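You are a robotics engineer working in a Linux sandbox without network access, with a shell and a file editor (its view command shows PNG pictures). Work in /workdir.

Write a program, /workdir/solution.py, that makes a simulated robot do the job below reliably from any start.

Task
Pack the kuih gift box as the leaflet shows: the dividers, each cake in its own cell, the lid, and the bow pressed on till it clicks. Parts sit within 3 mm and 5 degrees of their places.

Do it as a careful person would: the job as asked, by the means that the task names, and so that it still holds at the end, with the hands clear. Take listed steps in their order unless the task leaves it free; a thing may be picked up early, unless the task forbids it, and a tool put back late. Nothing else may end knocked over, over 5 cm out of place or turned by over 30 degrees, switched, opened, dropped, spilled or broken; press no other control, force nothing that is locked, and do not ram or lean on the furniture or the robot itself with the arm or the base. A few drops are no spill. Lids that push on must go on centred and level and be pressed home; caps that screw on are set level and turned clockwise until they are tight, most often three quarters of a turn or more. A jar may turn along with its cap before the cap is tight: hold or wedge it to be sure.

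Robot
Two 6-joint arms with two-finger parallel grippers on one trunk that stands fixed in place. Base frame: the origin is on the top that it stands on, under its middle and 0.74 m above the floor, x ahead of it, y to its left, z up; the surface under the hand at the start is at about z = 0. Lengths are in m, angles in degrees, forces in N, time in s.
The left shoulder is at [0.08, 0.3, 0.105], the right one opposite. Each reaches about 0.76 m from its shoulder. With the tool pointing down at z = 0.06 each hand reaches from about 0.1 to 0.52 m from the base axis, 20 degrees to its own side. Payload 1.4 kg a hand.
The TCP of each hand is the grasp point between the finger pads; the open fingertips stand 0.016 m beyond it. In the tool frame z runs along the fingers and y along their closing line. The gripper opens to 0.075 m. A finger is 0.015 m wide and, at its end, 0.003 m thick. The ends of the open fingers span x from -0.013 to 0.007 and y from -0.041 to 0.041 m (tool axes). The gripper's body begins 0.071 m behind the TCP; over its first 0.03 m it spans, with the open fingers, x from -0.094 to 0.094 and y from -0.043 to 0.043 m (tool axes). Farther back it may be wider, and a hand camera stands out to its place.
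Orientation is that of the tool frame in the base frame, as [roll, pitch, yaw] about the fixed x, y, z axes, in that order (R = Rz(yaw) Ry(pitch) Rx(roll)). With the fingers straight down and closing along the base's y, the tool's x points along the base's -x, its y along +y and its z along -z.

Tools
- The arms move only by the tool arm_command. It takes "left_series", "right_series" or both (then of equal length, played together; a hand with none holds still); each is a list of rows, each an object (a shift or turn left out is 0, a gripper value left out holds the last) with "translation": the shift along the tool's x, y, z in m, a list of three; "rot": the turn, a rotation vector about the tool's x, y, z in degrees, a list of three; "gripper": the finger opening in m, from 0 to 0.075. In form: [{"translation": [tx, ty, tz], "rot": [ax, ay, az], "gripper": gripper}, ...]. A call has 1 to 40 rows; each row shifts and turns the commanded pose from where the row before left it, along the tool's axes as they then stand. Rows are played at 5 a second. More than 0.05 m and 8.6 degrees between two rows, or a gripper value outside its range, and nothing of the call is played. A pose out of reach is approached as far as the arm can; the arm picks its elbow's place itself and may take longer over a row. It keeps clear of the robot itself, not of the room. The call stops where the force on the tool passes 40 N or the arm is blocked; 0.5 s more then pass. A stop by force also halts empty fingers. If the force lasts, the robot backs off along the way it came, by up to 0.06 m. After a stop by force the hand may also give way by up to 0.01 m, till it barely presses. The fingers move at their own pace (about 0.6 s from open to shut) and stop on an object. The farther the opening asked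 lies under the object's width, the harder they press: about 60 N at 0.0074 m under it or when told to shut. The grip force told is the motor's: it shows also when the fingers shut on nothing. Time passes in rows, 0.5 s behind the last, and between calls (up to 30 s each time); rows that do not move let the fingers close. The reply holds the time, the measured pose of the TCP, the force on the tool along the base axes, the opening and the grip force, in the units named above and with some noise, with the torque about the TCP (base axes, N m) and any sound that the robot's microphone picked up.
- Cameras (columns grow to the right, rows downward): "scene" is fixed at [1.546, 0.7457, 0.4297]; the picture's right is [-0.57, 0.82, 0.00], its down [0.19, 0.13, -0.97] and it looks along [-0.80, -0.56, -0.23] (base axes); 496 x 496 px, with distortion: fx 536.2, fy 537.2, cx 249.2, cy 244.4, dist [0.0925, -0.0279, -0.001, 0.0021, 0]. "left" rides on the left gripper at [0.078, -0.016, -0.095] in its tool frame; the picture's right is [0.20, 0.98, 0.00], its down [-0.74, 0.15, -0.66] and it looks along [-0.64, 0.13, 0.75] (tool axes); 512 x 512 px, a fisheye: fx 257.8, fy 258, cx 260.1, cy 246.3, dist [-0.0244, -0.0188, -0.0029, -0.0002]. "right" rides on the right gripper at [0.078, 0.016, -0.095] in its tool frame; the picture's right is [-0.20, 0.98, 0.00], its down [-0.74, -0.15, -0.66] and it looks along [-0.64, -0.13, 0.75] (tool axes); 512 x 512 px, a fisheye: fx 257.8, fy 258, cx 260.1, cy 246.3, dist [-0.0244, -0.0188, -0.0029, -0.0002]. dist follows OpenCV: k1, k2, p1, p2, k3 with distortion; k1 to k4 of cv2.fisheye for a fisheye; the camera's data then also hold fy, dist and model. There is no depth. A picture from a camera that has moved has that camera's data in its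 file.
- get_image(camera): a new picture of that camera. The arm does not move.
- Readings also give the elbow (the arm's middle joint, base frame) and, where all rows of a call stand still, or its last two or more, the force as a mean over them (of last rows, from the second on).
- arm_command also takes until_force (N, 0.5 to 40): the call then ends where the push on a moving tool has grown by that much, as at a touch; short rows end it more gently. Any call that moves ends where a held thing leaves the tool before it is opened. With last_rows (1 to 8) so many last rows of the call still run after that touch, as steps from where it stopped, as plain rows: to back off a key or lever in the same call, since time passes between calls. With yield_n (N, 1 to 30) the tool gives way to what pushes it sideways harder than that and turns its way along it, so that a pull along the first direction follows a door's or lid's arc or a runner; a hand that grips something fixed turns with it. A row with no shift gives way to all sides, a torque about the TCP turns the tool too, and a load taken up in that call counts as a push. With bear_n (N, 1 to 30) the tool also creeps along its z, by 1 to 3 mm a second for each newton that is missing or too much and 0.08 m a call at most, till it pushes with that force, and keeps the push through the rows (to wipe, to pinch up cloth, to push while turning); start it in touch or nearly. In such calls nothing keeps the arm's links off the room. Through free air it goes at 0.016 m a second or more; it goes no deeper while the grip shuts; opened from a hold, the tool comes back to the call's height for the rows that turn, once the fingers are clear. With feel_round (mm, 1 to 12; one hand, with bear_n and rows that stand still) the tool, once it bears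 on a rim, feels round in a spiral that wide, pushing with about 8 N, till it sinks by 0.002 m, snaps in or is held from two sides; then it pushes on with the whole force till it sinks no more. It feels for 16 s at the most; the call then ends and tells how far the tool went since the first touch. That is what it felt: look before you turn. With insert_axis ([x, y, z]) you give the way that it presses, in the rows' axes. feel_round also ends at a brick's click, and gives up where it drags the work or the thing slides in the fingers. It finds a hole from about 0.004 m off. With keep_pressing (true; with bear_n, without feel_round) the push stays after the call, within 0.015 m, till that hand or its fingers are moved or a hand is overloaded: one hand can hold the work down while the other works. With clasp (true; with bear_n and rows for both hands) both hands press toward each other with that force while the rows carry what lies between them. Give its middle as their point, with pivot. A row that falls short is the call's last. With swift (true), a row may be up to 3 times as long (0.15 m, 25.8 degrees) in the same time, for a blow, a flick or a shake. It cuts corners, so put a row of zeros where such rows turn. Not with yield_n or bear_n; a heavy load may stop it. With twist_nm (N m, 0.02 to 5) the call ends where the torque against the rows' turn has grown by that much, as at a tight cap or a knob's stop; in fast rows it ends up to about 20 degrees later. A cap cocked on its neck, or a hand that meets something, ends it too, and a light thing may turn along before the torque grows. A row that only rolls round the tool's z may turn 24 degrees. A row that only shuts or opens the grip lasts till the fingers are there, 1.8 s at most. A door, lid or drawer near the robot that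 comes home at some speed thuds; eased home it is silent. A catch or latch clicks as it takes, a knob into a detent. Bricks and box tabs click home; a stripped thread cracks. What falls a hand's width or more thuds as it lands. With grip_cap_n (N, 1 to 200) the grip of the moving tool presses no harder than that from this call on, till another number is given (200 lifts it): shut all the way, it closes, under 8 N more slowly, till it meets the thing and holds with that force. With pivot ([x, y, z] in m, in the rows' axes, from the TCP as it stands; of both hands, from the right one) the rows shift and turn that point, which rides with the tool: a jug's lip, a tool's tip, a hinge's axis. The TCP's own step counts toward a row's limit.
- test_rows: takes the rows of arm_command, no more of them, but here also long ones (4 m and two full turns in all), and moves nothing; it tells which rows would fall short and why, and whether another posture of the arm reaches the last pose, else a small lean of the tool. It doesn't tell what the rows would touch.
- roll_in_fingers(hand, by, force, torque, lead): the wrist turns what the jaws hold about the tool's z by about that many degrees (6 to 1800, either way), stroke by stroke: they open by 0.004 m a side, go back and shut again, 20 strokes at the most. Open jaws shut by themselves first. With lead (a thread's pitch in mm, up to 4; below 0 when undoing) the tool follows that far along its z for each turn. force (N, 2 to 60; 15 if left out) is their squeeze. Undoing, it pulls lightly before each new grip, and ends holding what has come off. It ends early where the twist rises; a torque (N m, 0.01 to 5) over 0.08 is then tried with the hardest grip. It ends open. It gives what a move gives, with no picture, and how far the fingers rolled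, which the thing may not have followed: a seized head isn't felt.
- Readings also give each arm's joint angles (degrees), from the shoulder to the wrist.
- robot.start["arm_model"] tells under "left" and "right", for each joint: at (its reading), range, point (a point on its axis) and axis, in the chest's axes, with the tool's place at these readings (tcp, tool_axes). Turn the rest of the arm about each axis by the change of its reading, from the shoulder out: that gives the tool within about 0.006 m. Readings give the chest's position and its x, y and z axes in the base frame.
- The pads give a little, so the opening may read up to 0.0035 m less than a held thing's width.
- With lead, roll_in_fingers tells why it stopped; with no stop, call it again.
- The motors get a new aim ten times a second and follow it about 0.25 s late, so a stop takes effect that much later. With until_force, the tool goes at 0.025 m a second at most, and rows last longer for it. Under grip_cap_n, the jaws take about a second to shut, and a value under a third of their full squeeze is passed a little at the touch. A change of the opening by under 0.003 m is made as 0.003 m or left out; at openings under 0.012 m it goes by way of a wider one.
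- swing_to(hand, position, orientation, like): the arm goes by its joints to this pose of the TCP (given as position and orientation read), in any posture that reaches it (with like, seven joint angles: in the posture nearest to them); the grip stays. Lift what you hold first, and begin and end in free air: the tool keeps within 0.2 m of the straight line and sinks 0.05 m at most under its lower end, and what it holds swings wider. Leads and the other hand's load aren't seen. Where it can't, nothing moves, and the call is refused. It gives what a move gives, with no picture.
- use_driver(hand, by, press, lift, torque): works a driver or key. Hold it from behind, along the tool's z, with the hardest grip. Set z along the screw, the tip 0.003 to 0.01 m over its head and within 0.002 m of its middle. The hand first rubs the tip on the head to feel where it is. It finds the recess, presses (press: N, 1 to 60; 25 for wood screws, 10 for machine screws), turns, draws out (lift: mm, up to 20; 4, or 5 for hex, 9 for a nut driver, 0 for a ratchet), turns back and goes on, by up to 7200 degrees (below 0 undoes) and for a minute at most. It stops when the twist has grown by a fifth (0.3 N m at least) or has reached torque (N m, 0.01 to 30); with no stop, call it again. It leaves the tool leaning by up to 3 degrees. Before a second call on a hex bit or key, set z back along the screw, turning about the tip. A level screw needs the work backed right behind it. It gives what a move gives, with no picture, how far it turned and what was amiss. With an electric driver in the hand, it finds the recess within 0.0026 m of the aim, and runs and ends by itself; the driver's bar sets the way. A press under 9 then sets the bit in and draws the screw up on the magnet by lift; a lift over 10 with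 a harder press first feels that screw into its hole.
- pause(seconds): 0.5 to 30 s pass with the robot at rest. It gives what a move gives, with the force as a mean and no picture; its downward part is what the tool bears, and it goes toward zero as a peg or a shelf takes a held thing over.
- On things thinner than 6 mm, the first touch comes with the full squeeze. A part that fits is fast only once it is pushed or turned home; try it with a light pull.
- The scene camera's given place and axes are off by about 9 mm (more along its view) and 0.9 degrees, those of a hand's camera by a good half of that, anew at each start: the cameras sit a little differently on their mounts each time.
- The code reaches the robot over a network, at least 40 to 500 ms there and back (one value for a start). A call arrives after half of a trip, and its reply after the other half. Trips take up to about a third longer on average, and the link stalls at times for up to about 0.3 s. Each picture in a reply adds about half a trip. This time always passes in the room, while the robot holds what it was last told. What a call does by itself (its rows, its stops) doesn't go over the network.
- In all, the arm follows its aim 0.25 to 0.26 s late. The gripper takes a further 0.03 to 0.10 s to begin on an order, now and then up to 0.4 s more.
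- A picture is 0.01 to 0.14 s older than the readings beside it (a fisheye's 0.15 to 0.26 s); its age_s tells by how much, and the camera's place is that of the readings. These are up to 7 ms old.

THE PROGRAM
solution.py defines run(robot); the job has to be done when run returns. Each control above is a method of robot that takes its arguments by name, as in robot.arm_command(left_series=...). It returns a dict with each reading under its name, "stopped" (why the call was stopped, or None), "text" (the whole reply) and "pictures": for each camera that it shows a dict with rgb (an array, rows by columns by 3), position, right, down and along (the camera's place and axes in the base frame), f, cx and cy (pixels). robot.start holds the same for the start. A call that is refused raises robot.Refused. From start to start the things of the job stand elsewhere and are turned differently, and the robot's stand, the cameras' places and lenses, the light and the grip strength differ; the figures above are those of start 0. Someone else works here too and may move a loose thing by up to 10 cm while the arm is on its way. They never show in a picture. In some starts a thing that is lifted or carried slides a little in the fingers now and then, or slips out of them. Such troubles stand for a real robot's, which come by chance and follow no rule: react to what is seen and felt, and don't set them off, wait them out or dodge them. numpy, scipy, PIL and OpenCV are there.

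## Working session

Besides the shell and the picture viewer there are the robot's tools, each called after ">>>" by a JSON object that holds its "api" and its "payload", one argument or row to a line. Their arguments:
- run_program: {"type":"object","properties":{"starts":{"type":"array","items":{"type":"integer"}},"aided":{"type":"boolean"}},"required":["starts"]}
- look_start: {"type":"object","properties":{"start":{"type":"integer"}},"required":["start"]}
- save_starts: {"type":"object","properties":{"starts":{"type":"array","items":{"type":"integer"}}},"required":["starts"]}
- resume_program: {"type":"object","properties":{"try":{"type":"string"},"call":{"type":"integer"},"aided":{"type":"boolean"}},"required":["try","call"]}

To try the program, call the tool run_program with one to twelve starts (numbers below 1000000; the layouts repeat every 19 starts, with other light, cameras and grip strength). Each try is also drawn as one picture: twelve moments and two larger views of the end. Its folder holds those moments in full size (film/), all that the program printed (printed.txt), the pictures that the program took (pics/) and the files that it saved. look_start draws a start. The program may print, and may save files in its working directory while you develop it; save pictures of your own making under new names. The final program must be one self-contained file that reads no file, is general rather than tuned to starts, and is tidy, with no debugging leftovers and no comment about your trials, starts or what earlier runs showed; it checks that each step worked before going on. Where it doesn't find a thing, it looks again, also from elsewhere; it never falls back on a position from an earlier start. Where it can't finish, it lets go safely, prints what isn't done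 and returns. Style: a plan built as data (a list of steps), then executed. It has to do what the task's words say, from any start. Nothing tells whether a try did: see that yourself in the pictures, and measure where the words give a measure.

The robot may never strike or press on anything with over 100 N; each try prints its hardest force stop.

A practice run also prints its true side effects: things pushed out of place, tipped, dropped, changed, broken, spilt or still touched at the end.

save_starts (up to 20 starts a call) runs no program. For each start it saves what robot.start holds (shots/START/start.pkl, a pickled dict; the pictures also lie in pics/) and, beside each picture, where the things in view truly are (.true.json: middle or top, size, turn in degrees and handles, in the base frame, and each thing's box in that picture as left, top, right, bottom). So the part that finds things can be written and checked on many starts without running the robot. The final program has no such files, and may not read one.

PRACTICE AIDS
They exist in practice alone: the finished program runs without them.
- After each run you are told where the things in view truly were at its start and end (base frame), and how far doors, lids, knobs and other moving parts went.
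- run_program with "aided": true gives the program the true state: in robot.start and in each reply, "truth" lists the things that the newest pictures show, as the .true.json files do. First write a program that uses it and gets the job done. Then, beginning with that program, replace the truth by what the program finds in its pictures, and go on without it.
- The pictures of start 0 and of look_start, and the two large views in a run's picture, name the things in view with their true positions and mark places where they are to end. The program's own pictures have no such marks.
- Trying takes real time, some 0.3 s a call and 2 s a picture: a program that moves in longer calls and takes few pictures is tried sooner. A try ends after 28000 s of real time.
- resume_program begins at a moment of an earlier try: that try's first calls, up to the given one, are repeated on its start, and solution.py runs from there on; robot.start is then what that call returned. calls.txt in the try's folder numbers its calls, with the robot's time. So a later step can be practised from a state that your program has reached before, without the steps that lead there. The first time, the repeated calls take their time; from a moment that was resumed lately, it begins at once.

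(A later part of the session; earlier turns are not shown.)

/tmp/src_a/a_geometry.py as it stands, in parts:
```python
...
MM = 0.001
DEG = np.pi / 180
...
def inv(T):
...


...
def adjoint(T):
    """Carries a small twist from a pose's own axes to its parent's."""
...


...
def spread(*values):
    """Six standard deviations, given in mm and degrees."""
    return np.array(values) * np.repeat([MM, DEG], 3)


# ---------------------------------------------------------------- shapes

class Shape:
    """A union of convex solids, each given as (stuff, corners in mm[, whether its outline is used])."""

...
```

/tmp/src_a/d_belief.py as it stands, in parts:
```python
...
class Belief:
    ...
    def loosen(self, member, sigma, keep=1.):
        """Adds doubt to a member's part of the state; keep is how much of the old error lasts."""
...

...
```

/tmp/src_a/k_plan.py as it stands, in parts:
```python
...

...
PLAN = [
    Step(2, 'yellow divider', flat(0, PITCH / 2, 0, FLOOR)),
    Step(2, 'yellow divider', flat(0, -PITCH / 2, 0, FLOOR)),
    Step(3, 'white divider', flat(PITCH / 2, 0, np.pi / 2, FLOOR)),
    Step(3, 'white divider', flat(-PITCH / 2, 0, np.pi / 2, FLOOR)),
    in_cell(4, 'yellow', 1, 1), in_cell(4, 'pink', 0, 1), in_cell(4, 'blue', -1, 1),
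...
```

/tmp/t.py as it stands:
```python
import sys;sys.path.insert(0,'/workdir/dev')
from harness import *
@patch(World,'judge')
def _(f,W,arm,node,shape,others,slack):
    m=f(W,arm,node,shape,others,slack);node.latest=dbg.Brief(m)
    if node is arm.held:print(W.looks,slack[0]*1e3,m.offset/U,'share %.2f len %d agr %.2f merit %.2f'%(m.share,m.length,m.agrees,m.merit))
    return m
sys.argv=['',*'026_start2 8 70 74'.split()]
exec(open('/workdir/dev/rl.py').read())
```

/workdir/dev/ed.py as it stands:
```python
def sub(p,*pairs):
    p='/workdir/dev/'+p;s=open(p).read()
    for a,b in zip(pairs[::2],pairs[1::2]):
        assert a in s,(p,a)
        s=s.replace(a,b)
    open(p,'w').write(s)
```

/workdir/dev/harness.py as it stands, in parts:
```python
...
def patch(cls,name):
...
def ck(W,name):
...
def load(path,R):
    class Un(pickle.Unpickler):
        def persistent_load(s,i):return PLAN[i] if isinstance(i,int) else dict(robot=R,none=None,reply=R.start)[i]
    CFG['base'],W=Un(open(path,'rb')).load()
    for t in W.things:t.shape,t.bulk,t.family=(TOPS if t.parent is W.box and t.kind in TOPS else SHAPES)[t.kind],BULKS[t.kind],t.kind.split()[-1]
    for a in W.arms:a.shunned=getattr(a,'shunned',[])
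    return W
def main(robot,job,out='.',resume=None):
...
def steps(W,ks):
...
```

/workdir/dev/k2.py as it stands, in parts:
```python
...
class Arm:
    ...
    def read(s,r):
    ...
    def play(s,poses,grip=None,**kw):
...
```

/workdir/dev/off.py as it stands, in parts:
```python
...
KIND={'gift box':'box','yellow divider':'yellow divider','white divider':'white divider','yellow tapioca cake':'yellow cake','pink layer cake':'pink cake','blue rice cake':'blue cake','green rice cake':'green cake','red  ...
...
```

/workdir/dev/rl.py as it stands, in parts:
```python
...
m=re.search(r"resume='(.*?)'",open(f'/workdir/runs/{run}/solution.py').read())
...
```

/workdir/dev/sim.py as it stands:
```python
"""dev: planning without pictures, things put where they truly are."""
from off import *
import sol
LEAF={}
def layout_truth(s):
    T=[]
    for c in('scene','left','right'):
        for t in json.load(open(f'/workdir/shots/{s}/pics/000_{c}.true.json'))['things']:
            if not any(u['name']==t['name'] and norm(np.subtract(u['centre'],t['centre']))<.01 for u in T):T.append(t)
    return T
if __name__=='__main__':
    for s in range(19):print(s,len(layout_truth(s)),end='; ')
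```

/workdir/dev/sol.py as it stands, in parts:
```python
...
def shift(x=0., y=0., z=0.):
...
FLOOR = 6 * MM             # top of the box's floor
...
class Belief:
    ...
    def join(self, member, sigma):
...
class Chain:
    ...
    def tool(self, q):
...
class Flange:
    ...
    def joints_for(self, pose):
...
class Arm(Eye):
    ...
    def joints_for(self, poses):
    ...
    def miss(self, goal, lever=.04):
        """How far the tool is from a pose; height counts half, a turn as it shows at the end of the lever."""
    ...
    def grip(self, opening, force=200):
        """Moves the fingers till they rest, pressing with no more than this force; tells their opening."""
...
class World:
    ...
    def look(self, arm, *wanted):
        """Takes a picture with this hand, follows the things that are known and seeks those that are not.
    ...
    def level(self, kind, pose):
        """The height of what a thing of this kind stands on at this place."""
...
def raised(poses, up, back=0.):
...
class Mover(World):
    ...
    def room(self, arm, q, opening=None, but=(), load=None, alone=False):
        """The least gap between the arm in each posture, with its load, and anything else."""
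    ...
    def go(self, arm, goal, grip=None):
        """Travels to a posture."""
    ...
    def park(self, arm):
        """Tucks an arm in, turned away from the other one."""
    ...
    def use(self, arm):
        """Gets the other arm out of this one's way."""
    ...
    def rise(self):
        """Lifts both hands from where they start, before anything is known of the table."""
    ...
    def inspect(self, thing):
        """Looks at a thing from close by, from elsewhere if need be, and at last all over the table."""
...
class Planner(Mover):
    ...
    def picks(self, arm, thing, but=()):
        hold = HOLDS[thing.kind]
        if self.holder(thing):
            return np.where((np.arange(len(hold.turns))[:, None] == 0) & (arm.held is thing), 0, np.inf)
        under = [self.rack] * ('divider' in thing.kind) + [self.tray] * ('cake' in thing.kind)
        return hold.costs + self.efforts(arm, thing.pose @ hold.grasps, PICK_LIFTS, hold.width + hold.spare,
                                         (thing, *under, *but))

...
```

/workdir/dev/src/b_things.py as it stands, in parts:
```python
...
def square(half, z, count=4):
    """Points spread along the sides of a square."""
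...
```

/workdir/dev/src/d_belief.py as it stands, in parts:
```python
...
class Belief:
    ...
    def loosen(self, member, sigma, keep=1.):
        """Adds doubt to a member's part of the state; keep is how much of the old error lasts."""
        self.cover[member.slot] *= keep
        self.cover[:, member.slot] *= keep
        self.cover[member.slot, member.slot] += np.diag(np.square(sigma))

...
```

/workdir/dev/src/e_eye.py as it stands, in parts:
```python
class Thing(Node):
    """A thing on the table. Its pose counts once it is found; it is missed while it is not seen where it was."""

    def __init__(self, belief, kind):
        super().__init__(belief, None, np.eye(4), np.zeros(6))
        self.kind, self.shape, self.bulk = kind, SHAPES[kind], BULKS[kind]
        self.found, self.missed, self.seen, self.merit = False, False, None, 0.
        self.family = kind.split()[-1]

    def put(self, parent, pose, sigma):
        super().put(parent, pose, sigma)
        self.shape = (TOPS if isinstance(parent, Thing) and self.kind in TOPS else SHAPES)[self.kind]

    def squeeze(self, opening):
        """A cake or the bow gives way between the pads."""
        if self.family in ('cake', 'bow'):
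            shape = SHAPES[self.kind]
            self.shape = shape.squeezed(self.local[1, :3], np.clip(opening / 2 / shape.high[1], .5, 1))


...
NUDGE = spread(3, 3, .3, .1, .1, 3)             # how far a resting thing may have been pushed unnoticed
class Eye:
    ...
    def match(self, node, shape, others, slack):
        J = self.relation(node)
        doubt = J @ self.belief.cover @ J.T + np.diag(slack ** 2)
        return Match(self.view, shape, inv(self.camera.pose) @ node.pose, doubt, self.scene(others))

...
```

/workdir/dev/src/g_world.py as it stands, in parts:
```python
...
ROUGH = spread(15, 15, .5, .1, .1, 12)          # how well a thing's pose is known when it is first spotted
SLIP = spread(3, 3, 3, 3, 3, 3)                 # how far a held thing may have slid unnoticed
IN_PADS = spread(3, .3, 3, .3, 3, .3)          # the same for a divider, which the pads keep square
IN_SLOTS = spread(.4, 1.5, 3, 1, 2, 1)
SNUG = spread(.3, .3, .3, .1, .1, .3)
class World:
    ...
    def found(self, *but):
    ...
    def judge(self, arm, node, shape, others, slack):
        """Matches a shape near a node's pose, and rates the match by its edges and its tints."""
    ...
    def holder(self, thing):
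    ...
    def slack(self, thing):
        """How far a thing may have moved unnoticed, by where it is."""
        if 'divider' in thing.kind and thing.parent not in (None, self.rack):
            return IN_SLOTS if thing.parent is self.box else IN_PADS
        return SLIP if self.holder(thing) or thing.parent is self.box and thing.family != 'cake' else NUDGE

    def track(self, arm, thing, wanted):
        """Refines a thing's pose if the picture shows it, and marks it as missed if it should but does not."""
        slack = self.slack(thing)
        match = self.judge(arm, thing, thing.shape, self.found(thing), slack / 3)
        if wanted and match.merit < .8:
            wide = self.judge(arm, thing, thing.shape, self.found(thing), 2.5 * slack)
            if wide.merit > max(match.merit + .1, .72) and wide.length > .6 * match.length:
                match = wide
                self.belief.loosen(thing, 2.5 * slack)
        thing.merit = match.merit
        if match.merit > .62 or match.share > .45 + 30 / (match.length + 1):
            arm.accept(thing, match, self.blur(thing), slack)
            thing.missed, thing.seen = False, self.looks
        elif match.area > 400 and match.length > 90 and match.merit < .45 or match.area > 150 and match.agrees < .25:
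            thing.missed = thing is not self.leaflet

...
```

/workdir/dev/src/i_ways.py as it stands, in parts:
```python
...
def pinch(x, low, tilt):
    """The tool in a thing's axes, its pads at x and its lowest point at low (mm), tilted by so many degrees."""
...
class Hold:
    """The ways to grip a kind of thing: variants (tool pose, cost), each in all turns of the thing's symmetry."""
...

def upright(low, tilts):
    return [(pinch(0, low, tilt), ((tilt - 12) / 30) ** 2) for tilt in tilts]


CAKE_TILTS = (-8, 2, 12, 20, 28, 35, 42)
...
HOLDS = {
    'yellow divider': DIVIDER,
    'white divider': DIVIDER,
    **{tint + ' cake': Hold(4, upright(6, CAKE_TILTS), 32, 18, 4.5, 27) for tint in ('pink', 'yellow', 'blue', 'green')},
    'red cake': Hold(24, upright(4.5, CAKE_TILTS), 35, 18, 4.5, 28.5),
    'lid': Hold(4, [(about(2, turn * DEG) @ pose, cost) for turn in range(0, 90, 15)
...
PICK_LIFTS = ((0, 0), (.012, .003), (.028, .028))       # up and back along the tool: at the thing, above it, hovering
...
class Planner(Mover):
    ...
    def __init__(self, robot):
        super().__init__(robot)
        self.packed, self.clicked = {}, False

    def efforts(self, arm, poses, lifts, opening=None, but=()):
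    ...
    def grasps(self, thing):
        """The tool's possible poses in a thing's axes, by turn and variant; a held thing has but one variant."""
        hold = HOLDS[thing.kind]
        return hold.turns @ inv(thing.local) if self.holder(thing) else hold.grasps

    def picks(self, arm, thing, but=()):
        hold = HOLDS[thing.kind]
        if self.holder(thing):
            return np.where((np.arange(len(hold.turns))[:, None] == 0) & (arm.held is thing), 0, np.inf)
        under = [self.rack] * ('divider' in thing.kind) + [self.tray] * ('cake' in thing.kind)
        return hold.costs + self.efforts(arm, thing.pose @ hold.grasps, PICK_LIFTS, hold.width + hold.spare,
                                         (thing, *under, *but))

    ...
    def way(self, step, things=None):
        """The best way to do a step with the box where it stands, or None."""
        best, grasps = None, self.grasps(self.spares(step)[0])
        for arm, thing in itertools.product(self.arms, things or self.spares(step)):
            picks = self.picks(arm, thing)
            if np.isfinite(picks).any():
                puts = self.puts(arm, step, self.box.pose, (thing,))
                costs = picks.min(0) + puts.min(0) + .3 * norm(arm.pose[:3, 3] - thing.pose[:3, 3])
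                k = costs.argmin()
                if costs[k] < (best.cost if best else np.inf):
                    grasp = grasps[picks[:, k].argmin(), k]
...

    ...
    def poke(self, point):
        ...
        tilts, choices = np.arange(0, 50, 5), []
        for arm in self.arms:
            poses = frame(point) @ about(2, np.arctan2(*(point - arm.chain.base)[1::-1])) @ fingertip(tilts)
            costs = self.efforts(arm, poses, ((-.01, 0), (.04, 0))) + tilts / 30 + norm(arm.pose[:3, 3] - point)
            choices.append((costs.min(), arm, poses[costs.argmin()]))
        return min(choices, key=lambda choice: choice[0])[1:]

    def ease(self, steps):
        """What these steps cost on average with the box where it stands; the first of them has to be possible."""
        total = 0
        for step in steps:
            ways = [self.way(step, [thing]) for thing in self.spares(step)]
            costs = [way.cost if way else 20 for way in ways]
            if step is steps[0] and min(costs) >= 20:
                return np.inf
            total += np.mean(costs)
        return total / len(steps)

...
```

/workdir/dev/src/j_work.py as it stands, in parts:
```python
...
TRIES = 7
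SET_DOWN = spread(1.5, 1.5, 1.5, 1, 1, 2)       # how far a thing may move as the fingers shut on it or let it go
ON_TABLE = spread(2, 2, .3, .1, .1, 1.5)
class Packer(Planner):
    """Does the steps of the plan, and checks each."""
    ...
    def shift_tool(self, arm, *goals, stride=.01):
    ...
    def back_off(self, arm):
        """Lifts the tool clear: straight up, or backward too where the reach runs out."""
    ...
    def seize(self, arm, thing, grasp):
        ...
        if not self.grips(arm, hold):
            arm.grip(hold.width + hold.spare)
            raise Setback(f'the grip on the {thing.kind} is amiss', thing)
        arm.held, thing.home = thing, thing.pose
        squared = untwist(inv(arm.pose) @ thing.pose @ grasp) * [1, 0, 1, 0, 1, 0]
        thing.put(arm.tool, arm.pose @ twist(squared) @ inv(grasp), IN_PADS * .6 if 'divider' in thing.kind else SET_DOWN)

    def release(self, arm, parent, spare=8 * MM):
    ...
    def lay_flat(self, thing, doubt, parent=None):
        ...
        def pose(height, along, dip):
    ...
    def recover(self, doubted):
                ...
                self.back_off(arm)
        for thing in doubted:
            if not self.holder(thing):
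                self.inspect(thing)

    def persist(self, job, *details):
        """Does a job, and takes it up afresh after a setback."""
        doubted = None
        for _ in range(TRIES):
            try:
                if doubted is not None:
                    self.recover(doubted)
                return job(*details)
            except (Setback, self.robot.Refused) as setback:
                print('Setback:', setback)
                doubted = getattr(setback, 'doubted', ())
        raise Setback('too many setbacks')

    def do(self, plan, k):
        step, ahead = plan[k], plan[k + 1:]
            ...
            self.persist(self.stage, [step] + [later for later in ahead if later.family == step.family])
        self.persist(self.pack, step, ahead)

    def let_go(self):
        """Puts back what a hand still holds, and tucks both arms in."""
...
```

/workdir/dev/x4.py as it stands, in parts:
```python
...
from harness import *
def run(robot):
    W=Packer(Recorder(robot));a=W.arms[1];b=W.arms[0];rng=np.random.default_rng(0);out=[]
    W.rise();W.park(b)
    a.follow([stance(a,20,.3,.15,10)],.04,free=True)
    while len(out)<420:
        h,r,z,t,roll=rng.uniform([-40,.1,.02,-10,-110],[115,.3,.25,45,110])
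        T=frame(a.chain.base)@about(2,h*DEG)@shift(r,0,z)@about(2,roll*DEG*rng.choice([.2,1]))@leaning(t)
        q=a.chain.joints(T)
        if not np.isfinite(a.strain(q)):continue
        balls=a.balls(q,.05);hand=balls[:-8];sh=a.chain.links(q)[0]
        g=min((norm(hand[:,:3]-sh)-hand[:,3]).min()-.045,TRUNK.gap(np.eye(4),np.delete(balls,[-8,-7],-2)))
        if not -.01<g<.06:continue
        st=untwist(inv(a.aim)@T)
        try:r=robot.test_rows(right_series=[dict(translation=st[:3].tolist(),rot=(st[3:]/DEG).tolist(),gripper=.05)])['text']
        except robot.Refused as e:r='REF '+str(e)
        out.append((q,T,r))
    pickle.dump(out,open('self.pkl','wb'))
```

```bash
cd /workdir/dev; cat off.py | head -40; cat > /tmp/p.py <<'E'
import sys;sys.path.insert(0,'/workdir/dev')
from ed import sub
sub('src/a_geometry.py','''    return np.array(values) * np.repeat([MM, DEG], 3)
''','''    return np.array(values) * np.repeat([MM, DEG], 3)


def covariance(sigma):
    """From standard deviations, or from a matrix whose columns are independent ways to be off."""
    return sigma @ sigma.T if sigma.ndim == 2 else np.diag(sigma ** 2)
''')
sub('src/d_belief.py','+= np.diag(np.square(sigma))','+= covariance(sigma)')
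sub('src/e_eye.py','+ np.diag(slack ** 2)','+ covariance(slack)')
sub('src/g_world.py','''SLIP = spread(3, 3, 3, 3, 3, 3)                 # how far a held thing may have slid unnoticed
IN_PADS = spread(3, .3, 3, .3, 3, .3)          # the same for a divider, which the pads keep square
''','''IN_PADS = spread(3, .4, 3, .5, 3, .5)           # how far a held thing may have slid unnoticed, in the tool's axes
ASKEW = spread(3, 3, 3, 3, 3, 3)
''','''        if 'divider' in thing.kind and thing.parent not in (None, self.rack):
            return IN_SLOTS if thing.parent is self.box else IN_PADS
        return SLIP if self.holder(thing) or thing.parent is self.box and thing.family != 'cake' else NUDGE
''','''        if self.holder(thing):
            return thing.play()
        return dict(divider=IN_SLOTS, lid=ASKEW, bow=ASKEW).get(thing.family, NUDGE) if thing.parent is self.box else NUDGE
''','''        if wanted and match.merit < .8:
            wide = self.judge(arm, thing, thing.shape, self.found(thing), 2.5 * slack)
            if wide.merit > max(match.merit + .1, .72) and wide.length > .6 * match.length:
                match = wide
                self.belief.loosen(thing, 2.5 * slack)
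''','''        for reach, enough in [(2.5, .8), (5, .62)][:wanted + wanted * bool(self.holder(thing))]:
            if match.merit < enough:
                wide = self.judge(arm, thing, thing.shape, self.found(thing), reach * slack)
                if wide.merit > max(match.merit + .1, .72) and wide.length > .6 * match.length:
                    match = wide
                    self.belief.loosen(thing, reach * slack)
''')
sub('src/g_world.py','''IN_PADS = spread(3, .4, 3, .5, 3, .5)           # how far a held thing may have slid unnoticed, in the tool's axes
''','')
sub('src/e_eye.py','''class Thing(Node):''','''IN_PADS = spread(3, .4, 3, .5, 3, .5)           # how far a held thing may slide unnoticed, in the tool's axes


class Thing(Node):''','''    def squeeze(self, opening):''','''    def play(self):
        """The ways in which a held thing may slide in the pads, in its own axes; the lid may also spin."""
        return np.c_[adjoint(inv(self.local)) * IN_PADS, spread(.3, .3, .3, .1, .1, 3 * (self.kind == 'lid')) * np.eye(6)]

    def squeeze(self, opening):''')
sub('src/j_work.py',"IN_PADS * .6 if 'divider' in thing.kind else SET_DOWN)","np.zeros(6))\n        self.belief.loosen(thing, .6 * thing.play())")
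E
python3 /tmp/p.py; python3 build.py; python3 /tmp/t.py | head -8
```

```text
import sys,pickle,json,glob,time; sys.path.insert(0,'/workdir/dev')
from sol import *
from data import logs
from mont import mont
np.set_printoptions(precision=2,suppress=True,linewidth=200)
KIND={'gift box':'box','yellow divider':'yellow divider','white divider':'white divider','yellow tapioca cake':'yellow cake','pink layer cake':'pink cake','blue rice cake':'blue cake','green rice cake':'green cake','red bean cake':'red cake','clear lid':'lid','ribbon bow':'bow'}
def tpose(t):return flat(*t['centre'][:2],t['yaw']*DEG,t['foot_top_z'][0])
def truths(L):
    T=[]
    for x in L:
        for t in x['truth']:
            if not any(u['name']==t['name'] and norm(np.subtract(u['centre'],t['centre']))<.01 for u in T):T.append(t)
    return T
def start_of(s):
    return pickle.load(open(f'/workdir/shots/{s%19}/start.pkl','rb'))
def mk(B,k,p,sig):
    t=Thing(B,k);t.put(None,p,sig);t.found=True;return t
def setup(s,L,sig=spread(.35,.35,.2,.1,.1,.35)):
    B=Belief();st=start_of(s);E={h:Eye(B,h,st) for h in('left','right')};T=truths(L)
    th=[mk(B,KIND[t['name']],tpose(t),sig) for t in T]
    D=[t for t in th if 'divider' in t.kind];c=np.mean([d.pose[:3,3] for d in D],0);th.append(mk(B,"rack",flat(*c[:2],yaw_of(D[0].pose)),sig))
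    C=[t for t in th if 'cake' in t.kind][:9];c=np.mean([d.pose[:3,3] for d in C],0);th.append(mk(B,"tray",flat(*c[:2],np.angle(sum(np.exp(1j*yaw_of(d.pose)) for d in C))),spread(2,2,.2,.1,.1,2)))
    return B,E,th
def paint(view,ms,scale=2,gamma=.8,rot=True):
    im=cv2.resize((255*np.clip(view.image[...,::-1]/255.,0,1)**gamma).astype(np.uint8),None,fx=scale,fy=scale,interpolation=cv2.INTER_CUBIC)
    for m,pose in ms:
        if not hasattr(m,'outline'):continue
        for p,r,w in zip(view.project(apply(pose,m.outline.points)),m.miss,m.trust):
            cv2.circle(im,tuple(int(a) for a in np.round(((p+.5)*scale-.5)*16)),14,(255,255,0) if abs(r)<1.2 and w>.3 else (0,0,255),-1,cv2.LINE_AA,4)
    return im[::-1,::-1].copy() if rot else im
def replay(s,L,each=None):
    B,E,th=setup(s,L);out=[]
    for i,x in enumerate(L):
        e=E[x['hand']];e.moved(e.chain.joints(x['T']));e.opening=x['w'];t0=time.time();e.take(x['pic'],True);ms=[]
        order=sorted(th,key=lambda t:(t.kind!='box',-t.shape.radius/norm(t.pose[:3,3]-e.camera.pose[:3,3])))
        for t in order:
            m=e.match(t,t.shape,[u for u in th if u is not t],NUDGE/3);pose=inv(e.camera.pose)@t.pose@twist(m.offset);m.surprise=-1
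            m.ok=m.share>.55 and m.length>60 and t.kind not in('tray','rack')
            m.scene=e.scene([u for u in th if u is not t])
            if m.ok:e.accept(t,m,slack=NUDGE)
Setback: the hand was stopped
72 [ 0.9 -0.  -0.3 -0.   0.4  0.   0.1  0.   0.   0.   0.   0. ] [ 1.6  0.  -2.  -0.  -0.2  0. ] share 0.08 len 182 agr 0.43 merit 0.25
72 [ 7.1 -0.  -2.5 -0.   2.7  0.   0.7  0.   0.   0.   0.   0. ] [-1.3  0.  -4.5 -0.   0.9  0. ] share 0.10 len 176 agr 0.46 merit 0.27
72 [14.1 -0.  -5.1 -0.   5.5  0.   1.5  0.   0.   0.   0.   0. ] [-2.8  0.3 -5.9  0.1  1.1  0. ] share 0.10 len 178 agr 0.47 merit 0.27
Setback: the green cake is not seen
73 [ 0.9 -0.  -0.3 -0.   0.4  0.   0.1  0.   0.   0.   0.   0. ] [-0.7 -0.   0.1 -0.   0.2 -0. ] share 0.03 len 168 agr 0.36 merit 0.19
73 [ 7.1 -0.  -2.5 -0.   2.7  0.   0.7  0.   0.   0.   0.   0. ] [-0.7 -0.3 -6.3 -0.1  0.7  0. ] share 0.05 len 192 agr 0.55 merit 0.22
73 [14.1 -0.  -5.1 -0.   5.5  0.   1.5  0.   0.   0.   0.   0. ] [-4.3  0.4 -9.1 -0.   3.4  0.2] share 0.07 len 190 agr 0.59 merit 0.24
```

```bash
cd /workdir/dev; cat > /tmp/t2.py <<'E'
import sys;sys.path.insert(0,'/workdir/dev')
from harness import *
@patch(World,'track')
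def _(f,W,arm,t,wanted):
    if t is arm.held and W.looks in(72,73):
        L=t.local
        for dz in range(0,-22,-3):
            t.local=L@shift(z=dz*MM);m=W.judge(arm,t,t.shape,W.found(t),t.play()/3)
            print(W.looks,dz,m.offset/U,'share %.2f len %d agr %.2f merit %.2f'%(m.share,m.length,m.agrees,m.merit))
        t.local=L
    return f(W,arm,t,wanted)
sys.argv=['',*'026_start2 8 80 73'.split()]
exec(open('/workdir/dev/rl.py').read())
E
python3 /tmp/t2.py | head -20
```

```text
Setback: the hand was stopped
72 0 [ 1.6  0.  -2.  -0.  -0.2  0. ] share 0.08 len 182 agr 0.43 merit 0.25
72 -3 [-0.2 -0.  -0.7 -0.   0.1 -0. ] share 0.09 len 182 agr 0.44 merit 0.26
72 -6 [-0.5 -0.  -0.2 -0.   0.1 -0. ] share 0.04 len 190 agr 0.55 merit 0.21
72 -9 [ 4.8  0.  -6.5  0.  -1.3  0. ] share 0.64 len 224 agr 1.13 merit 0.77
72 -12 [ 2.3 -0.  -5.1 -0.  -0.   0. ] share 0.68 len 224 agr 1.15 merit 0.79
72 -15 [ 0.7 -0.  -3.2  0.   0.7  0. ] share 0.90 len 224 agr 1.16 merit 0.90
72 -18 [-0.6 -0.  -1.   0.   1.5 -0. ] share 0.92 len 224 agr 1.16 merit 0.91
72 -21 [-1.5 -0.   1.3  0.   1.9 -0. ] share 0.91 len 222 agr 1.17 merit 0.91
Setback: the green cake is not seen
73 0 [-0.7 -0.   0.1 -0.   0.2 -0. ] share 0.03 len 168 agr 0.36 merit 0.19
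73 -3 [-0.3 -0.1 -0.4 -0.   0.1 -0. ] share 0.04 len 178 agr 0.43 merit 0.21
73 -6 [-0.4 -0.1 -0.3 -0.   0.1 -0. ] share 0.06 len 190 agr 0.55 merit 0.23
73 -9 [ 5.   0.  -6.4 -0.  -1.3  0. ] share 0.68 len 228 agr 1.12 merit 0.79
73 -12 [ 2.5 -0.1 -5.1 -0.  -0.1  0. ] share 0.68 len 232 agr 1.14 merit 0.79
73 -15 [ 1.  -0.  -3.   0.   0.5  0. ] share 0.86 len 224 agr 1.16 merit 0.88
73 -18 [-0.4 -0.  -1.   0.   1.3  0. ] share 0.90 len 224 agr 1.16 merit 0.90
73 -21 [-1.5 -0.   1.2  0.   1.8 -0. ] share 0.89 len 224 agr 1.17 merit 0.89
end 
CK 8 223
```

```bash
cd /workdir/dev; cat > /tmp/p.py <<'E'
import sys;sys.path.insert(0,'/workdir/dev')
from ed import sub
sub('src/g_world.py','''        for reach, enough in [(2.5, .8), (5, .62)][:wanted + wanted * bool(self.holder(thing))]:
            if match.merit < enough:
                wide = self.judge(arm, thing, thing.shape, self.found(thing), reach * slack)
                if wide.merit > max(match.merit + .1, .72) and wide.length > .6 * match.length:
                    match = wide
                    self.belief.loosen(thing, reach * slack)
''','''        believed = best = thing.local
        for sunk in (0, .009, .018) if self.holder(thing) else (0,):
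            if wanted and match.merit < (.65 if sunk else .8):
                thing.local = believed @ shift(z=-sunk)
                wide = self.judge(arm, thing, thing.shape, self.found(thing), 2.5 * slack)
                if wide.merit > max(match.merit + .1, .72) and wide.length > .6 * match.length:
                    match, best = wide, thing.local
                    self.belief.loosen(thing, 2.5 * slack)
        thing.local = best
''')
E
python3 /tmp/p.py; python3 build.py; python3 /tmp/t.py | sed 's/\[[^]]*\]//' | head -8;  python3 - <<'E'
import sys;sys.path.insert(0,'/workdir/dev')
from sim import *
for s in range(19):
    T=layout_truth(s);print(s,len(T),sorted(set(KIND.values())-{KIND[t['name']] for t in T}),end='; ')
E
ls /tmp/bare*
```

```text
Setback: the hand was stopped
72  [ 1.6  0.  -2.  -0.  -0.2  0. ] share 0.08 len 182 agr 0.43 merit 0.25
72  [-1.3  0.  -4.5 -0.   0.9  0. ] share 0.10 len 176 agr 0.46 merit 0.27
72  [ -1.5   0.  -10.5   0.    2.5  -0.1] share 0.92 len 220 agr 1.17 merit 0.91
end 109
CK 8 223
WAY green cake right 1.1 tilt 20 at 
look 70 right gc:93/262/2923/114  
0 16 []; 1 16 []; 2 16 []; 3 16 []; 4 16 []; 5 16 []; 6 16 []; 7 16 []; 8 16 []; 9 16 []; 10 16 []; 11 16 []; 12 16 []; 13 16 []; 14 16 []; 15 16 []; 16 16 []; 17 16 []; 18 16 []; /tmp/bare20.pkl
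/tmp/bare21.pkl
/tmp/bare25.pkl
/tmp/bare26.pkl
/tmp/bare28.pkl
/tmp/bare30.pkl
/tmp/bare34.pkl
/tmp/bare35.pkl
/tmp/bare36.pkl
```

```bash
cd /workdir/dev; cat > /tmp/p.py <<'E'
import sys;sys.path.insert(0,'/workdir/dev')
from ed import sub
sub('src/i_ways.py','''def upright(low, tilts):
    return [(pinch(0, low, tilt), ((tilt - 12) / 30) ** 2) for tilt in tilts]
''','''def upright(low, tilts, cost=0):
    return [(pinch(0, low, tilt), cost + ((tilt - 12) / 30) ** 2) for tilt in tilts]
''','''Hold(4, upright(6, CAKE_TILTS), 32, 18, 4.5, 27) for tint in ('pink', 'yellow', 'blue', 'green')},''',
'''Hold(4, upright(6, CAKE_TILTS) + upright(13, CAKE_TILTS, 1.5), 32, 18, 4.5, 27)
       for tint in ('pink', 'yellow', 'blue', 'green')},''',
'''        self.packed, self.clicked = {}, False
''','''        self.packed, self.clicked, self.setbacks = {}, False, 0

    def gape(self, thing):
        """How far the fingers open to take a thing; in a cell there is less room."""
        hold = HOLDS[thing.kind]
        return hold.width + hold.spare / (2 if thing.family == 'cake' and self.level(thing.kind, thing.pose) == FLOOR else 1)
''','''PICK_LIFTS, hold.width + hold.spare,
                                         (thing, *under, *but))''','''PICK_LIFTS, self.gape(thing), (thing, *under, *but))''',
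'''                k = costs.argmin()
''','''                k = (costs + self.dice.random(len(costs)) * max(self.setbacks - 1, 0)).argmin()
''')
sub('src/j_work.py','''        hold = HOLDS[thing.kind]
        self.go(self.use(arm), arm.joints_for(raised(thing.pose @ grasp, *PICK_LIFTS[-1])), grip=hold.width + hold.spare)''',
'''        hold, gape = HOLDS[thing.kind], self.gape(thing)
        self.go(self.use(arm), arm.joints_for(raised(thing.pose @ grasp, *PICK_LIFTS[-1])), grip=gape)''',
'arm.grip(hold.width + hold.spare)\n            raise','arm.grip(gape)\n            raise',
'''        for thing in doubted:
            if not self.holder(thing):
                self.inspect(thing)
''','''        for thing in doubted:
            arm = self.holder(thing)
            if arm:
                self.park(arm)
                if self.look(arm, thing):
                    continue
                self.put_back(arm)
            self.inspect(thing)

    def put_back(self, arm):
        """Returns a held part to where it was taken from."""
        thing = arm.held
        self.go(self.use(arm), arm.joints_for(raised(thing.home, *PICK_LIFTS[-1])))
        self.shift_tool(arm, *[raised(thing.home, *lift) for lift in PICK_LIFTS[1::-1]], stride=.004)
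        self.release(arm, None)
        self.lay_flat(thing, 3 * ON_TABLE)
        self.back_off(arm)
''','arm.held, thing.home = thing, thing.pose','arm.held, thing.home = thing, arm.pose',
'''        for _ in range(TRIES):
''','''        for self.setbacks in range(TRIES):
''','''        self.persist(self.pack, step, ahead)
''','''        for earlier in plan[:k] * (step.kind == 'lid'):
            if earlier.family == 'cake':
                self.persist(self.pack, earlier, [])
        self.persist(self.pack, step, ahead)
''','''        for arm in self.arms:
            thing = arm.held
            try:
                if thing:
                    self.go(arm, arm.joints_for(raised(thing.home @ inv(thing.local), *PICK_LIFTS[-1])))
                    self.shift_tool(arm, *[raised(thing.home @ inv(thing.local), *lift) for lift in PICK_LIFTS[1::-1]])
            except (Setback, self.robot.Refused) as setback:
                print('Setback:', setback)
            if thing:
                self.release(arm, None)
        for arm in self.arms:
            self.persist(self.withdraw, arm)

    def withdraw(self, arm):
        if arm.pose[2, 3] < .07:
''','''        for arm in self.arms:
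            try:
                self.persist(self.withdraw, arm)
            except Setback:
                print(f'The {arm.side} arm could not be tucked in.')

    def withdraw(self, arm):
        if arm.held:
            self.put_back(arm)
        if arm.pose[2, 3] < .07:
''')
s=open('/workdir/dev/src/k_plan.py').read()
s+='''

def run(robot):
    packer, left = Packer(robot), list(PLAN)
    try:
        packer.rise()
        packer.persist(packer.survey)
        for k in range(len(PLAN)):
            packer.do(PLAN, k)
            left.pop(0)
    except Setback as setback:
        print(f'Gave up: {setback}. Not done:', ', '.join(f'{step.kind} (picture {step.picture})' for step in left))
    packer.let_go()
    if not left:
        print('The box is packed.')
'''
open('/workdir/dev/src/k_plan.py','w').write(s)
E
python3 /tmp/p.py; cat > xf.py <<'E'
import sys;sys.path.insert(0,'/workdir/dev')
from harness import *
def job(W):
    try:W.rise();W.persist(W.survey);steps(W,range(15));print('ALL DONE')
    except Setback as e:print('GAVE UP',e);ck(W,'fail')
    W.let_go()
def run(robot):main(robot,job)
E
cat > xr.py <<'E'
import sys;sys.path.insert(0,'/workdir/dev')
from harness import *
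def job(W):
    try:steps(W,range(K0,K1));print('ALL DONE')
    except Setback as e:print('GAVE UP',e);ck(W,'fail')
    W.let_go()
def run(robot):main(robot,job,resume='RUN/ck_K0.pkl')
E
python3 - <<'E'
s=open('/workdir/dev/harness.py').read()
s=s.replace("    for a in W.arms:a.shunned","    W.setbacks=0\n    for a in W.arms:a.shunned")
open('/workdir/dev/harness.py','w').write(s)
E
python3 build.py xf.py; df -h /workdir | tail -1; du -sh ../runs/021_start2 ../runs
```

```text
/dev/vda        252G  2.9G   79G   4% /
62M	../runs/021_start2
975M	../runs
```

>>> {"api": "run_program", "payload": {
  "starts": [2,0,1],
  "aided": true
}}

```text
start 2: the program ran to its end; ended at 665 s after 417 calls; force stops 0; side effects: kuih piece6 broken; picture: runs/028_start2/film.png
truly, at the start (base frame, m): gift box middle [0.315, -0.266, 0.019], turned -40.0 degrees; yellow divider middle [0.115, -0.179, 0.017], turned -11.0 degrees; yellow divider middle [0.121, -0.148, 0.017], turned -11.0 degrees; white divider middle [0.127, -0.117, 0.017], turned -11.0 degrees; white divider middle [0.133, -0.085, 0.017], turned -11.0 degrees; yellow tapioca cake middle [0.552, -0.418, 0.018], turned -82.0 degrees; pink layer cake middle [0.473, -0.369, 0.018], turned -75.0 degrees; blue rice cake middle [0.567, -0.482, 0.018], turned -79.0 degrees; green rice cake middle [0.537, -0.354, 0.018], turned -72.0 degrees; red bean cake middle [0.503, -0.497, 0.017], turned -76.0 degrees; green rice cake middle [0.601, -0.339, 0.018], turned -80.0 degrees; blue rice cake middle [0.632, -0.467, 0.018], turned -73.0 degrees; pink layer cake middle [0.488, -0.433, 0.018], turned -77.0 degrees; yellow tapioca cake middle [0.617, -0.403, 0.018], turned -81.0 degrees; clear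 lid middle [0.317, 0.087, 0.016], turned 71.0 degrees; ribbon bow middle [0.456, -0.083, 0.018], turned 63.0 degrees
truly, at the end (base frame, m): gift box middle [0.316, -0.265, 0.019], turned -40.0 degrees; yellow divider middle [0.335, -0.242, 0.017], turned -40.0 degrees; yellow divider middle [0.296, -0.289, 0.017], turned -40.0 degrees; white divider middle [0.293, -0.246, 0.017], turned 50.0 degrees; white divider middle [0.34, -0.284, 0.017], turned -129.0 degrees; yellow tapioca cake middle [0.23, -0.273, 0.02], turned -40.0 degrees; pink layer cake middle [0.276, -0.311, 0.02], turned -39.0 degrees; blue rice cake middle [0.325, -0.351, 0.02], turned -129.0 degrees; green rice cake middle [0.267, -0.226, 0.02], turned -130.0 degrees; red bean cake middle [0.316, -0.266, 0.019], turned -84.0 degrees; green rice cake middle [0.362, -0.304, 0.02], turned -130.0 degrees; blue rice cake middle [0.307, -0.176, 0.02], turned -39.0 degrees; pink layer cake middle [0.354, -0.218, 0.02], turned -40.0 degrees; yellow tapioca cake middle [0.401, -0.257, 0.02], turned -40.0 degrees; clear lid middle [0.316, -0.265, 0.042], turned 50.0 degrees; ribbon bow middle [0.316, -0.265, 0.061], turned 49.0 degrees
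Setback: the red cake is not seen
Setback: the hand was stopped
Setback: the blue cake is not where it was
Setback: the blue cake does not sit right
Setback: the grip on the blue cake is amiss
Setback: the grip on the lid is amiss
ALL DONE
real 760s cpu 79s looks 128 calls 417

start 0: the program ran to its end; ended at 216 s after 130 calls; force stops 0; side effects: none; picture: runs/028_start0/film.png
truly, at the start (base frame, m): gift box middle [0.498, -0.01, 0.019], turned 57.0 degrees; yellow divider middle [0.761, 0.117, 0.017], turned 171.0 degrees; yellow divider middle [0.756, 0.085, 0.017], turned 171.0 degrees; white divider middle [0.751, 0.054, 0.017], turned 171.0 degrees; white divider middle [0.747, 0.022, 0.017], turned 171.0 degrees; yellow tapioca cake middle [0.202, 0.043, 0.018], turned 179.0 degrees; pink layer cake middle [0.263, 0.113, 0.018], turned -174.0 degrees; blue rice cake middle [0.136, 0.038, 0.018], turned -178.0 degrees; green rice cake middle [0.268, 0.048, 0.018], turned -171.0 degrees; red bean cake middle [0.131, 0.104, 0.017], turned -175.0 degrees; green rice cake middle [0.272, -0.018, 0.018], turned -179.0 degrees; blue rice cake middle [0.141, -0.028, 0.018], turned -172.0 degrees; pink layer cake middle [0.197, 0.109, 0.018], turned -176.0 degrees; yellow tapioca cake middle [0.207, -0.023, 0.018], turned -180.0 degrees; clear lid middle [0.78, -0.131, 0.016], turned -177.0 degrees; ribbon bow middle [0.137, -0.168, 0.018], turned -165.0 degrees
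truly, at the end (base frame, m): gift box middle [0.487, -0.029, 0.019], turned 116.0 degrees; yellow divider middle [0.5, -0.057, 0.017], turned -154.0 degrees; yellow divider middle [0.474, -0.001, 0.017], turned -154.0 degrees; white divider middle [0.752, 0.054, 0.017], turned 172.0 degrees; white divider middle [0.747, 0.022, 0.017], turned 172.0 degrees; yellow tapioca cake middle [0.202, 0.043, 0.018], turned 179.0 degrees; pink layer cake middle [0.263, 0.113, 0.018], turned -174.0 degrees; blue rice cake middle [0.136, 0.038, 0.018], turned -178.0 degrees; green rice cake middle [0.268, 0.048, 0.018], turned -171.0 degrees; red bean cake middle [0.131, 0.104, 0.017], turned -175.0 degrees; green rice cake middle [0.272, -0.018, 0.018], turned -179.0 degrees; blue rice cake middle [0.141, -0.028, 0.018], turned -172.0 degrees; pink layer cake middle [0.197, 0.109, 0.018], turned -176.0 degrees; yellow tapioca cake middle [0.207, -0.023, 0.018], turned -180.0 degrees; clear lid middle [0.78, -0.131, 0.016], turned -177.0 degrees; ribbon bow middle [0.137, -0.168, 0.018], turned -165.0 degrees
Setback: the hand met something
Setback: the white divider is not seen
Setback: the white divider is not seen
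Setback: the white divider is not seen
Setback: the hand met something
Setback: the white divider is not seen
Setback: the hand met something
GAVE UP too many setbacks
real 253s cpu 34s looks 45 calls 130

start 1: the program ran to its end; ended at 414 s after 250 calls; force stops 0; side effects: kuih piece3 broken; picture: runs/028_start1/film.png
truly, at the start (base frame, m): gift box middle [0.291, 0.213, 0.019], turned -133.0 degrees; yellow divider middle [0.416, 0.408, 0.017], turned -132.0 degrees; yellow divider middle [0.44, 0.386, 0.017], turned -132.0 degrees; white divider middle [0.464, 0.365, 0.017], turned -132.0 degrees; white divider middle [0.488, 0.344, 0.017], turned -132.0 degrees; yellow tapioca cake middle [0.199, -0.057, 0.018], turned -138.0 degrees; pink layer cake middle [0.196, 0.036, 0.018], turned -131.0 degrees; blue rice cake middle [0.154, -0.105, 0.018], turned -135.0 degrees; green rice cake middle [0.244, -0.009, 0.018], turned -128.0 degrees; red bean cake middle [0.106, -0.06, 0.017], turned -132.0 degrees; green rice cake middle [0.292, -0.054, 0.018], turned -136.0 degrees; blue rice cake middle [0.201, -0.15, 0.018], turned -129.0 degrees; pink layer cake middle [0.151, -0.012, 0.018], turned -133.0 degrees; yellow tapioca cake middle [0.247, -0.102, 0.018], turned -137.0 degrees; clear lid middle [0.626, 0.262, 0.016], turned -121.0 degrees; ribbon bow middle [0.404, 0.067, 0.018], turned -86.0 degrees
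truly, at the end (base frame, m): gift box middle [0.292, 0.214, 0.019], turned -133.0 degrees; yellow divider middle [0.314, 0.193, 0.017], turned -133.0 degrees; yellow divider middle [0.27, 0.234, 0.017], turned -133.0 degrees; white divider middle [0.272, 0.191, 0.017], turned 137.0 degrees; white divider middle [0.312, 0.236, 0.017], turned 137.0 degrees; yellow tapioca cake middle [0.295, 0.127, 0.02], turned -132.0 degrees; pink layer cake middle [0.337, 0.172, 0.02], turned -132.0 degrees; blue rice cake middle [0.378, 0.217, 0.02], turned -43.0 degrees; green rice cake middle [0.246, -0.008, 0.018], turned -129.0 degrees; red bean cake middle [0.291, 0.213, 0.019], turned -117.0 degrees; green rice cake middle [0.292, -0.054, 0.018], turned -136.0 degrees; blue rice cake middle [0.201, -0.15, 0.018], turned -129.0 degrees; pink layer cake middle [0.151, -0.012, 0.018], turned -133.0 degrees; yellow tapioca cake middle [0.247, -0.102, 0.018], turned -137.0 degrees; clear lid middle [0.626, 0.262, 0.016], turned -121.0 degrees; ribbon bow middle [0.404, 0.067, 0.018], turned -86.0 degrees
Setback: the hand was stopped
Setback: the hand was stopped
Setback: the grip on the green cake is amiss
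Setback: the grip on the green cake is amiss
Setback: the arm was stopped on its way
Setback: the arm was stopped on its way
Setback: the arm was stopped on its way
Setback: the arm was stopped on its way
GAVE UP too many setbacks
real 460s cpu 44s looks 77 calls 250
```

```bash
cd /workdir/dev; cat > lg.sh <<'E'
#!/bin/bash
# lg.sh RUN from-pattern n : compact log
sed 's/ miss.*//; s/stopped in row \([0-9]*\) ([a-z ]*): the held thing left the tool.*/LEFT@\1/; s/; the commanded pose.*//; s/lag \[[^]]*\] //; s/  */ /g; s/\[ /[/g' ../runs/$1/log.txt | grep -A${3:-30} -m1 -- "$2" | cut -c1-${W:-150}
E
chmod +x lg.sh; ./lg.sh 028_start2 "CK 10 " 62; echo; ./lg.sh 028_start1 "CK 8 " 50
```

```text
CK 10 245
WAY blue cake right 3.0 tilt 35 at [5.1 -0. 21.5]
 246 t403 r 13 p [614.9 -475.1 76.9] F [-8. 3.7 -1.9] w50.4 g0.0 
look 80 right bc:98/268/2923/110 MISSED pc,yd 
 248 t406 r 7 p [627. -472.6 40.5] F [-11.7 4.6 -2.1] w50.4 g0.1 
look 81 right bc:96/316/4019/111 MISSED pc,yd 
 250 t408 r 4 p [629.4 -469.6 21.6] F [4.8 -2. 0.8] w50.4 g0.0 
 251 t409 r 3 p [631. -470. 26.2] F [3.7 -1.6 0.3] w50.4 g0.0 
 252 t412 r 2 p [630.1 -470.4 28.6] F [2.3 -1.1 -0.1] w27.8 g16.4 
 253 t413 r 10 p [629.5 -469.3 26.9] F [-0.4 0.1 0. ] w27.4 g0.0 LEFT@1
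SETBACK the hand was stopped
 254 t414 r 2 p [629.5 -469.1 27. ] F [0.3 -0.2 -0.1] w27.4 g0.0 
 255 t417 r 10 p [615.5 -472.6 78.6] F [0.5 -1.5 0.2] w27.4 g0.0 
 256 t419 r 7 p [595.3 -475.1 92.1] F [5.9 -2.5 1. ] w27.4 g0.0 
look 82 right bc:55/320/2404/94 MISSED pc,yd 
WAY blue cake right 2.3 tilt 35 at [5.1 -0. 21.5]
 258 t422 r 4 p [612.3 -468.4 77.1] F [-10.7 3.5 -3. ] w50.4 g0.1 
look 83 right bc:61/294/3054/90 MISSED pc,yd 
SETBACK the blue cake is not where it was
WAY blue cake right 2.5 tilt 35 at [5.1 -0. 21.5]
 260 t424 r 4 p [613.1 -469.7 76.2] F [-7.4 3.3 -2.2] w50.4 g0.1 
look 84 right bc:67/266/2916/94 MISSED pc,yd 
 262 t427 r 7 p [625.8 -467.6 39.5] F [-0.6 0.4 0.4] w50.4 g0.1 
look 85 right bc:70/376/4136/93 MISSED pc,yd 
 264 t429 r 4 p [628.1 -464.8 24.8] F [2.7 -1.2 1.4] w50.4 g0.2 
 265 t432 r 2 p [628. -464.4 23.8] F [0.8 -0.6 -0. ] w26.7 g1.2 
 266 t434 r 10 p [611.7 -466.5 70.3] F [0.5 -0.4 -1.1] w26.8 g2.1 
look 86 right bc:99/212/3012/112 MISSED pc,yd inhand [8.5 0. 18. 171.6 -0. -54.3]
 268 t440 r 23 p [307.2 -183.3 76.3] F [3.1 -0.1 1.2] w26.8 g2.3 
look 87 right bc:100/212/3005/114 box:87/830/11219/129 MISSED pc inhand [8.6 0. 17.9 -171.6 0. 54.4]
 270 t442 r 2 p [307.1 -182.7 65.8] F [-0.3 -1.7 2.3] w26.8 g2.3 
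look 88 right bc:99/214/3010/114 box:80/870/10637/122 MISSED pc inhand [8.7 0. 17.8 -171.5 -0. 54.7]
 272 t445 r 7 p [305.5 -182.6 29.4] F [0.2 -0.4 0.6] w26.8 g1.3 
 273 t446 r 3 p [305.3 -182.7 27.2] F [1. 0.6 1.3] w26.8 g1.7 
 274 t448 r 3 p [306.8 -182.2 27. ] F [-2.6 -0.7 -0.7] w26.8 g1.9 
 275 t449 r 3 p [307.6 -181.8 29.4] F [0.5 0.7 -0.9] w26.8 g1.9 
 276 t450 r 1 p [308.3 -181.5 25.3] F [1.1 0.2 0.2] w26.6 g0.4 
 277 t451 r 2 p [309.7 -182.3 25.5] F [-1.3 -0.4 0.8] w39.6 g0.1 
 278 t453 r 8 p [309.6 -182.2 76.2] F [-0.8 0.4 -0.5] w39.6 g0.1 
look 89 right bc:72/166/1540/96 box:89/865/10050/127 MISSED pc 
 280 t456 r 8 p [329. -176.3 103. ] F [-2.2 -1.6 -1.5] w39.6 g0.1 
look 90 right bc:67/172/1952/102 MISSED pc 
SITS blue cake False [-2.5 -1.5 0.1] 0.1 0.1
SETBACK the blue cake does not sit right
 282 t459 r 4 p [332.1 -167.5 117.6] F [-3.6 -2.5 -2.5] w39.6 g0.0 
look 91 right bc:68/162/1722/100 MISSED pc 
SITS blue cake False [-2.5 -1.5 0.1] 0.1 0.1
WAY blue cake right 3.5 tilt 12 at [3.2 -0. 28.1]
 284 t461 r 4 p [306.7 -185.8 90.4] F [3.5 1.8 1.6] w39.6 g0.1 
look 92 right bc:68/164/1733/103 MISSED pc 
 286 t464 r 7 p [311.1 -183.4 49.5] F [0. -0.2 0.6] w39.6 g0.2 
look 93 right bc:87/158/2097/107 MISSED pc 
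 288 t467 r 4 p [307.7 -181. 34.1] F [0.4 -0.5 1.5] w39.6 g0.1 
 289 t468 r 3 p [306.4 -179.3 33. ] F [-0.6 -0.2 -0.7] w39.6 g0.1 
 290 t469 r 2 p [305.5 -179.8 33.3] F [-0.3 -0.2 -0. ] w27.6 g0.0 
 291 t471 r 2 p [306.5 -179.8 33. ] F [0.5 0.1 0.5] w40.6 g0.1 
SETBACK the grip on the blue cake is amiss
 292 t473 r 8 p [306.8 -179.7 82.3] F [0.2 -1.3 -0.9] w40.6 g0.0 
 293 t474 r 3 p [315.4 -183.4 117.5] F [-0.3 0.3 -0.8] w40.6 g0.1 
look 94 right bc:70/154/1566/100 MISSED pc 
 295 t477 r 7 p [330.1 -177.8 101. ] F [-3.1 -1.4 -1.3] w40.6 g0.1 
look 95 right bc:63/174/2029/99 
SITS blue cake True [1.2 -1.7 -0.3] 0.1 0.2

CK 8 196
WAY green cake left 1.0 tilt 12 at [3.2 -0. 21.1]
 197 t325 l 16 p [239.5 6.7 79. ] F [-1.2 1.9 -0.6] w50.4 g0.1 
look 66 left gc:97/260/2885/114 
 199 t328 l 7 p [242.5 2.4 40.8] F [2.3 -3.8 2.7] w50.4 g0.0 
look 67 left gc:95/320/4311/115 
 201 t330 l 4 p [242.9 2.9 24.6] F [0.5 -0.3 1.7] w50.4 g0.0 
 202 t332 l 2 p [243.3 3.7 23.1] F [-0.5 0.4 0.3] w26.9 g10.1 
 203 t333 l 8 p [243.4 3.8 23. ] F [-1.4 2.6 -1.8] w27.4 g0.0 LEFT@1
SETBACK the hand was stopped
 204 t334 l 2 p [243.1 3.6 22.8] F [0.5 -0.5 -0.1] w27.4 g0.1 
 205 t336 l 8 p [242.7 3.8 72.1] F [-1.7 4.2 -1.9] w27.4 g0.0 
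 206 t338 l 4 p [243.7 20.8 110.5] F [1.5 -2.6 1.7] w27.4 g0.1 
look 68 left gc:74/234/2304/110 
WAY green cake left 1.0 tilt 12 at [3.2 -0. 21.1]
 208 t340 l 4 p [241.1 9.5 79.4] F [-2.9 4. -1.8] w50.4 g0.1 
look 69 left gc:73/260/2844/110 
 210 t342 l 7 p [244.9 5.7 40.6] F [1.5 -3.7 1.3] w50.4 g0.0 
look 70 left gc:76/316/4303/109 
 212 t345 l 4 p [246. 5.5 24.7] F [0.2 -1.1 1.4] w50.4 g0.0 
 213 t347 l 2 p [244.9 5.8 23. ] F [0.1 -0.2 0.3] w28.3 g0.1 
 214 t348 l 2 p [245. 5.7 23. ] F [-0.7 1.2 -0.5] w50.4 g0.0 
SETBACK the grip on the green cake is amiss
 215 t350 l 8 p [244.5 6. 71.9] F [-1.1 1.4 -1. ] w50.4 g0.1 
 216 t353 l 9 p [269.1 -14.4 100. ] F [-2.3 3.6 -2.1] w50.4 g0.1 
look 71 left gc:85/270/2447/107 MISSED box 
WAY green cake left 1.2 tilt 2 at [2.2 -0. 20.2]
 218 t357 r 12 p [242.2 -364.6 319.1] F [0.8 1.5 0.8] w75.0 g0.1 
 219 t359 l 9 p [243.4 2.3 80.5] F [2.4 -4. 0.9] w50.4 g0.0 
look 72 left gc:72/252/2709/109 
 221 t362 l 7 p [244. 1.3 40.1] F [1.2 -1.2 0.9] w50.4 g0.1 
look 73 left gc:63/330/4180/109 MISSED wd 
 223 t364 l 4 p [244.1 1.4 24.7] F [0.4 -0.3 1.4] w50.4 g0.1 
 224 t367 l 2 p [243.7 1.6 22.7] F [0.7 -0.8 0. ] w28.3 g0.1 
 225 t368 l 2 p [243.7 1.6 22.7] F [0.4 -0.3 0.4] w50.4 g0.1 
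SETBACK the grip on the green cake is amiss
 226 t370 l 8 p [243.4 1.4 71.5] F [-0.6 0.1 -1.1] w50.4 g0.1 
 227 t372 l 7 p [264.9 -4.4 100. ] F [-1.6 1.9 -2.4] w50.4 g0.0 
look 74 left gc:77/278/2520/108 MISSED wd 
WAY green cake right 1.3 tilt 20 at [0. 3.9 21.5]
 229 t376 l 13 p [248.2 241.4 317.6] F [-0.1 -1. 1.1] w50.4 g0.1 
 230 t380 r 17 p [236.7 -10.9 79.5] F [-0.2 -1.5 1.4] w49.9 g0.0 
look 75 right gc:89/270/3070/108 MISSED wd 
 232 t383 r 7 p [243.5 -0.2 41.1] F [0.5 0.2 0.8] w49.9 g0.0 
look 76 right gc:61/268/4737/108 MISSED wd 
 234 t385 r 4 p [244.4 -0.2 25.6] F [0. 0.3 1.9] w49.9 g0.0 
 235 t386 r 3 p [245.1 -0.2 24.8] F [-2. -2.9 -0.8] w49.9 g0.1 
 236 t389 r 2 p [245.7 0.1 25.2] F [-0.1 0.4 0.2] w26.7 g4.6 LEFT@2
 237 t391 r 8 p [244.8 -1.2 73.8] F [0.3 0.4 -1.8] w26.7 g4.7 
look 77 right gc:79/174/3499/120 inhand [3.8 -0.4 24.1 -114.4 -114.4 23.6]
 239 t394 r 12 p [255.7 142.3 83.5] F [-0.8 -3.5 -0.4] w26.7 g4.3 out of reach 
```

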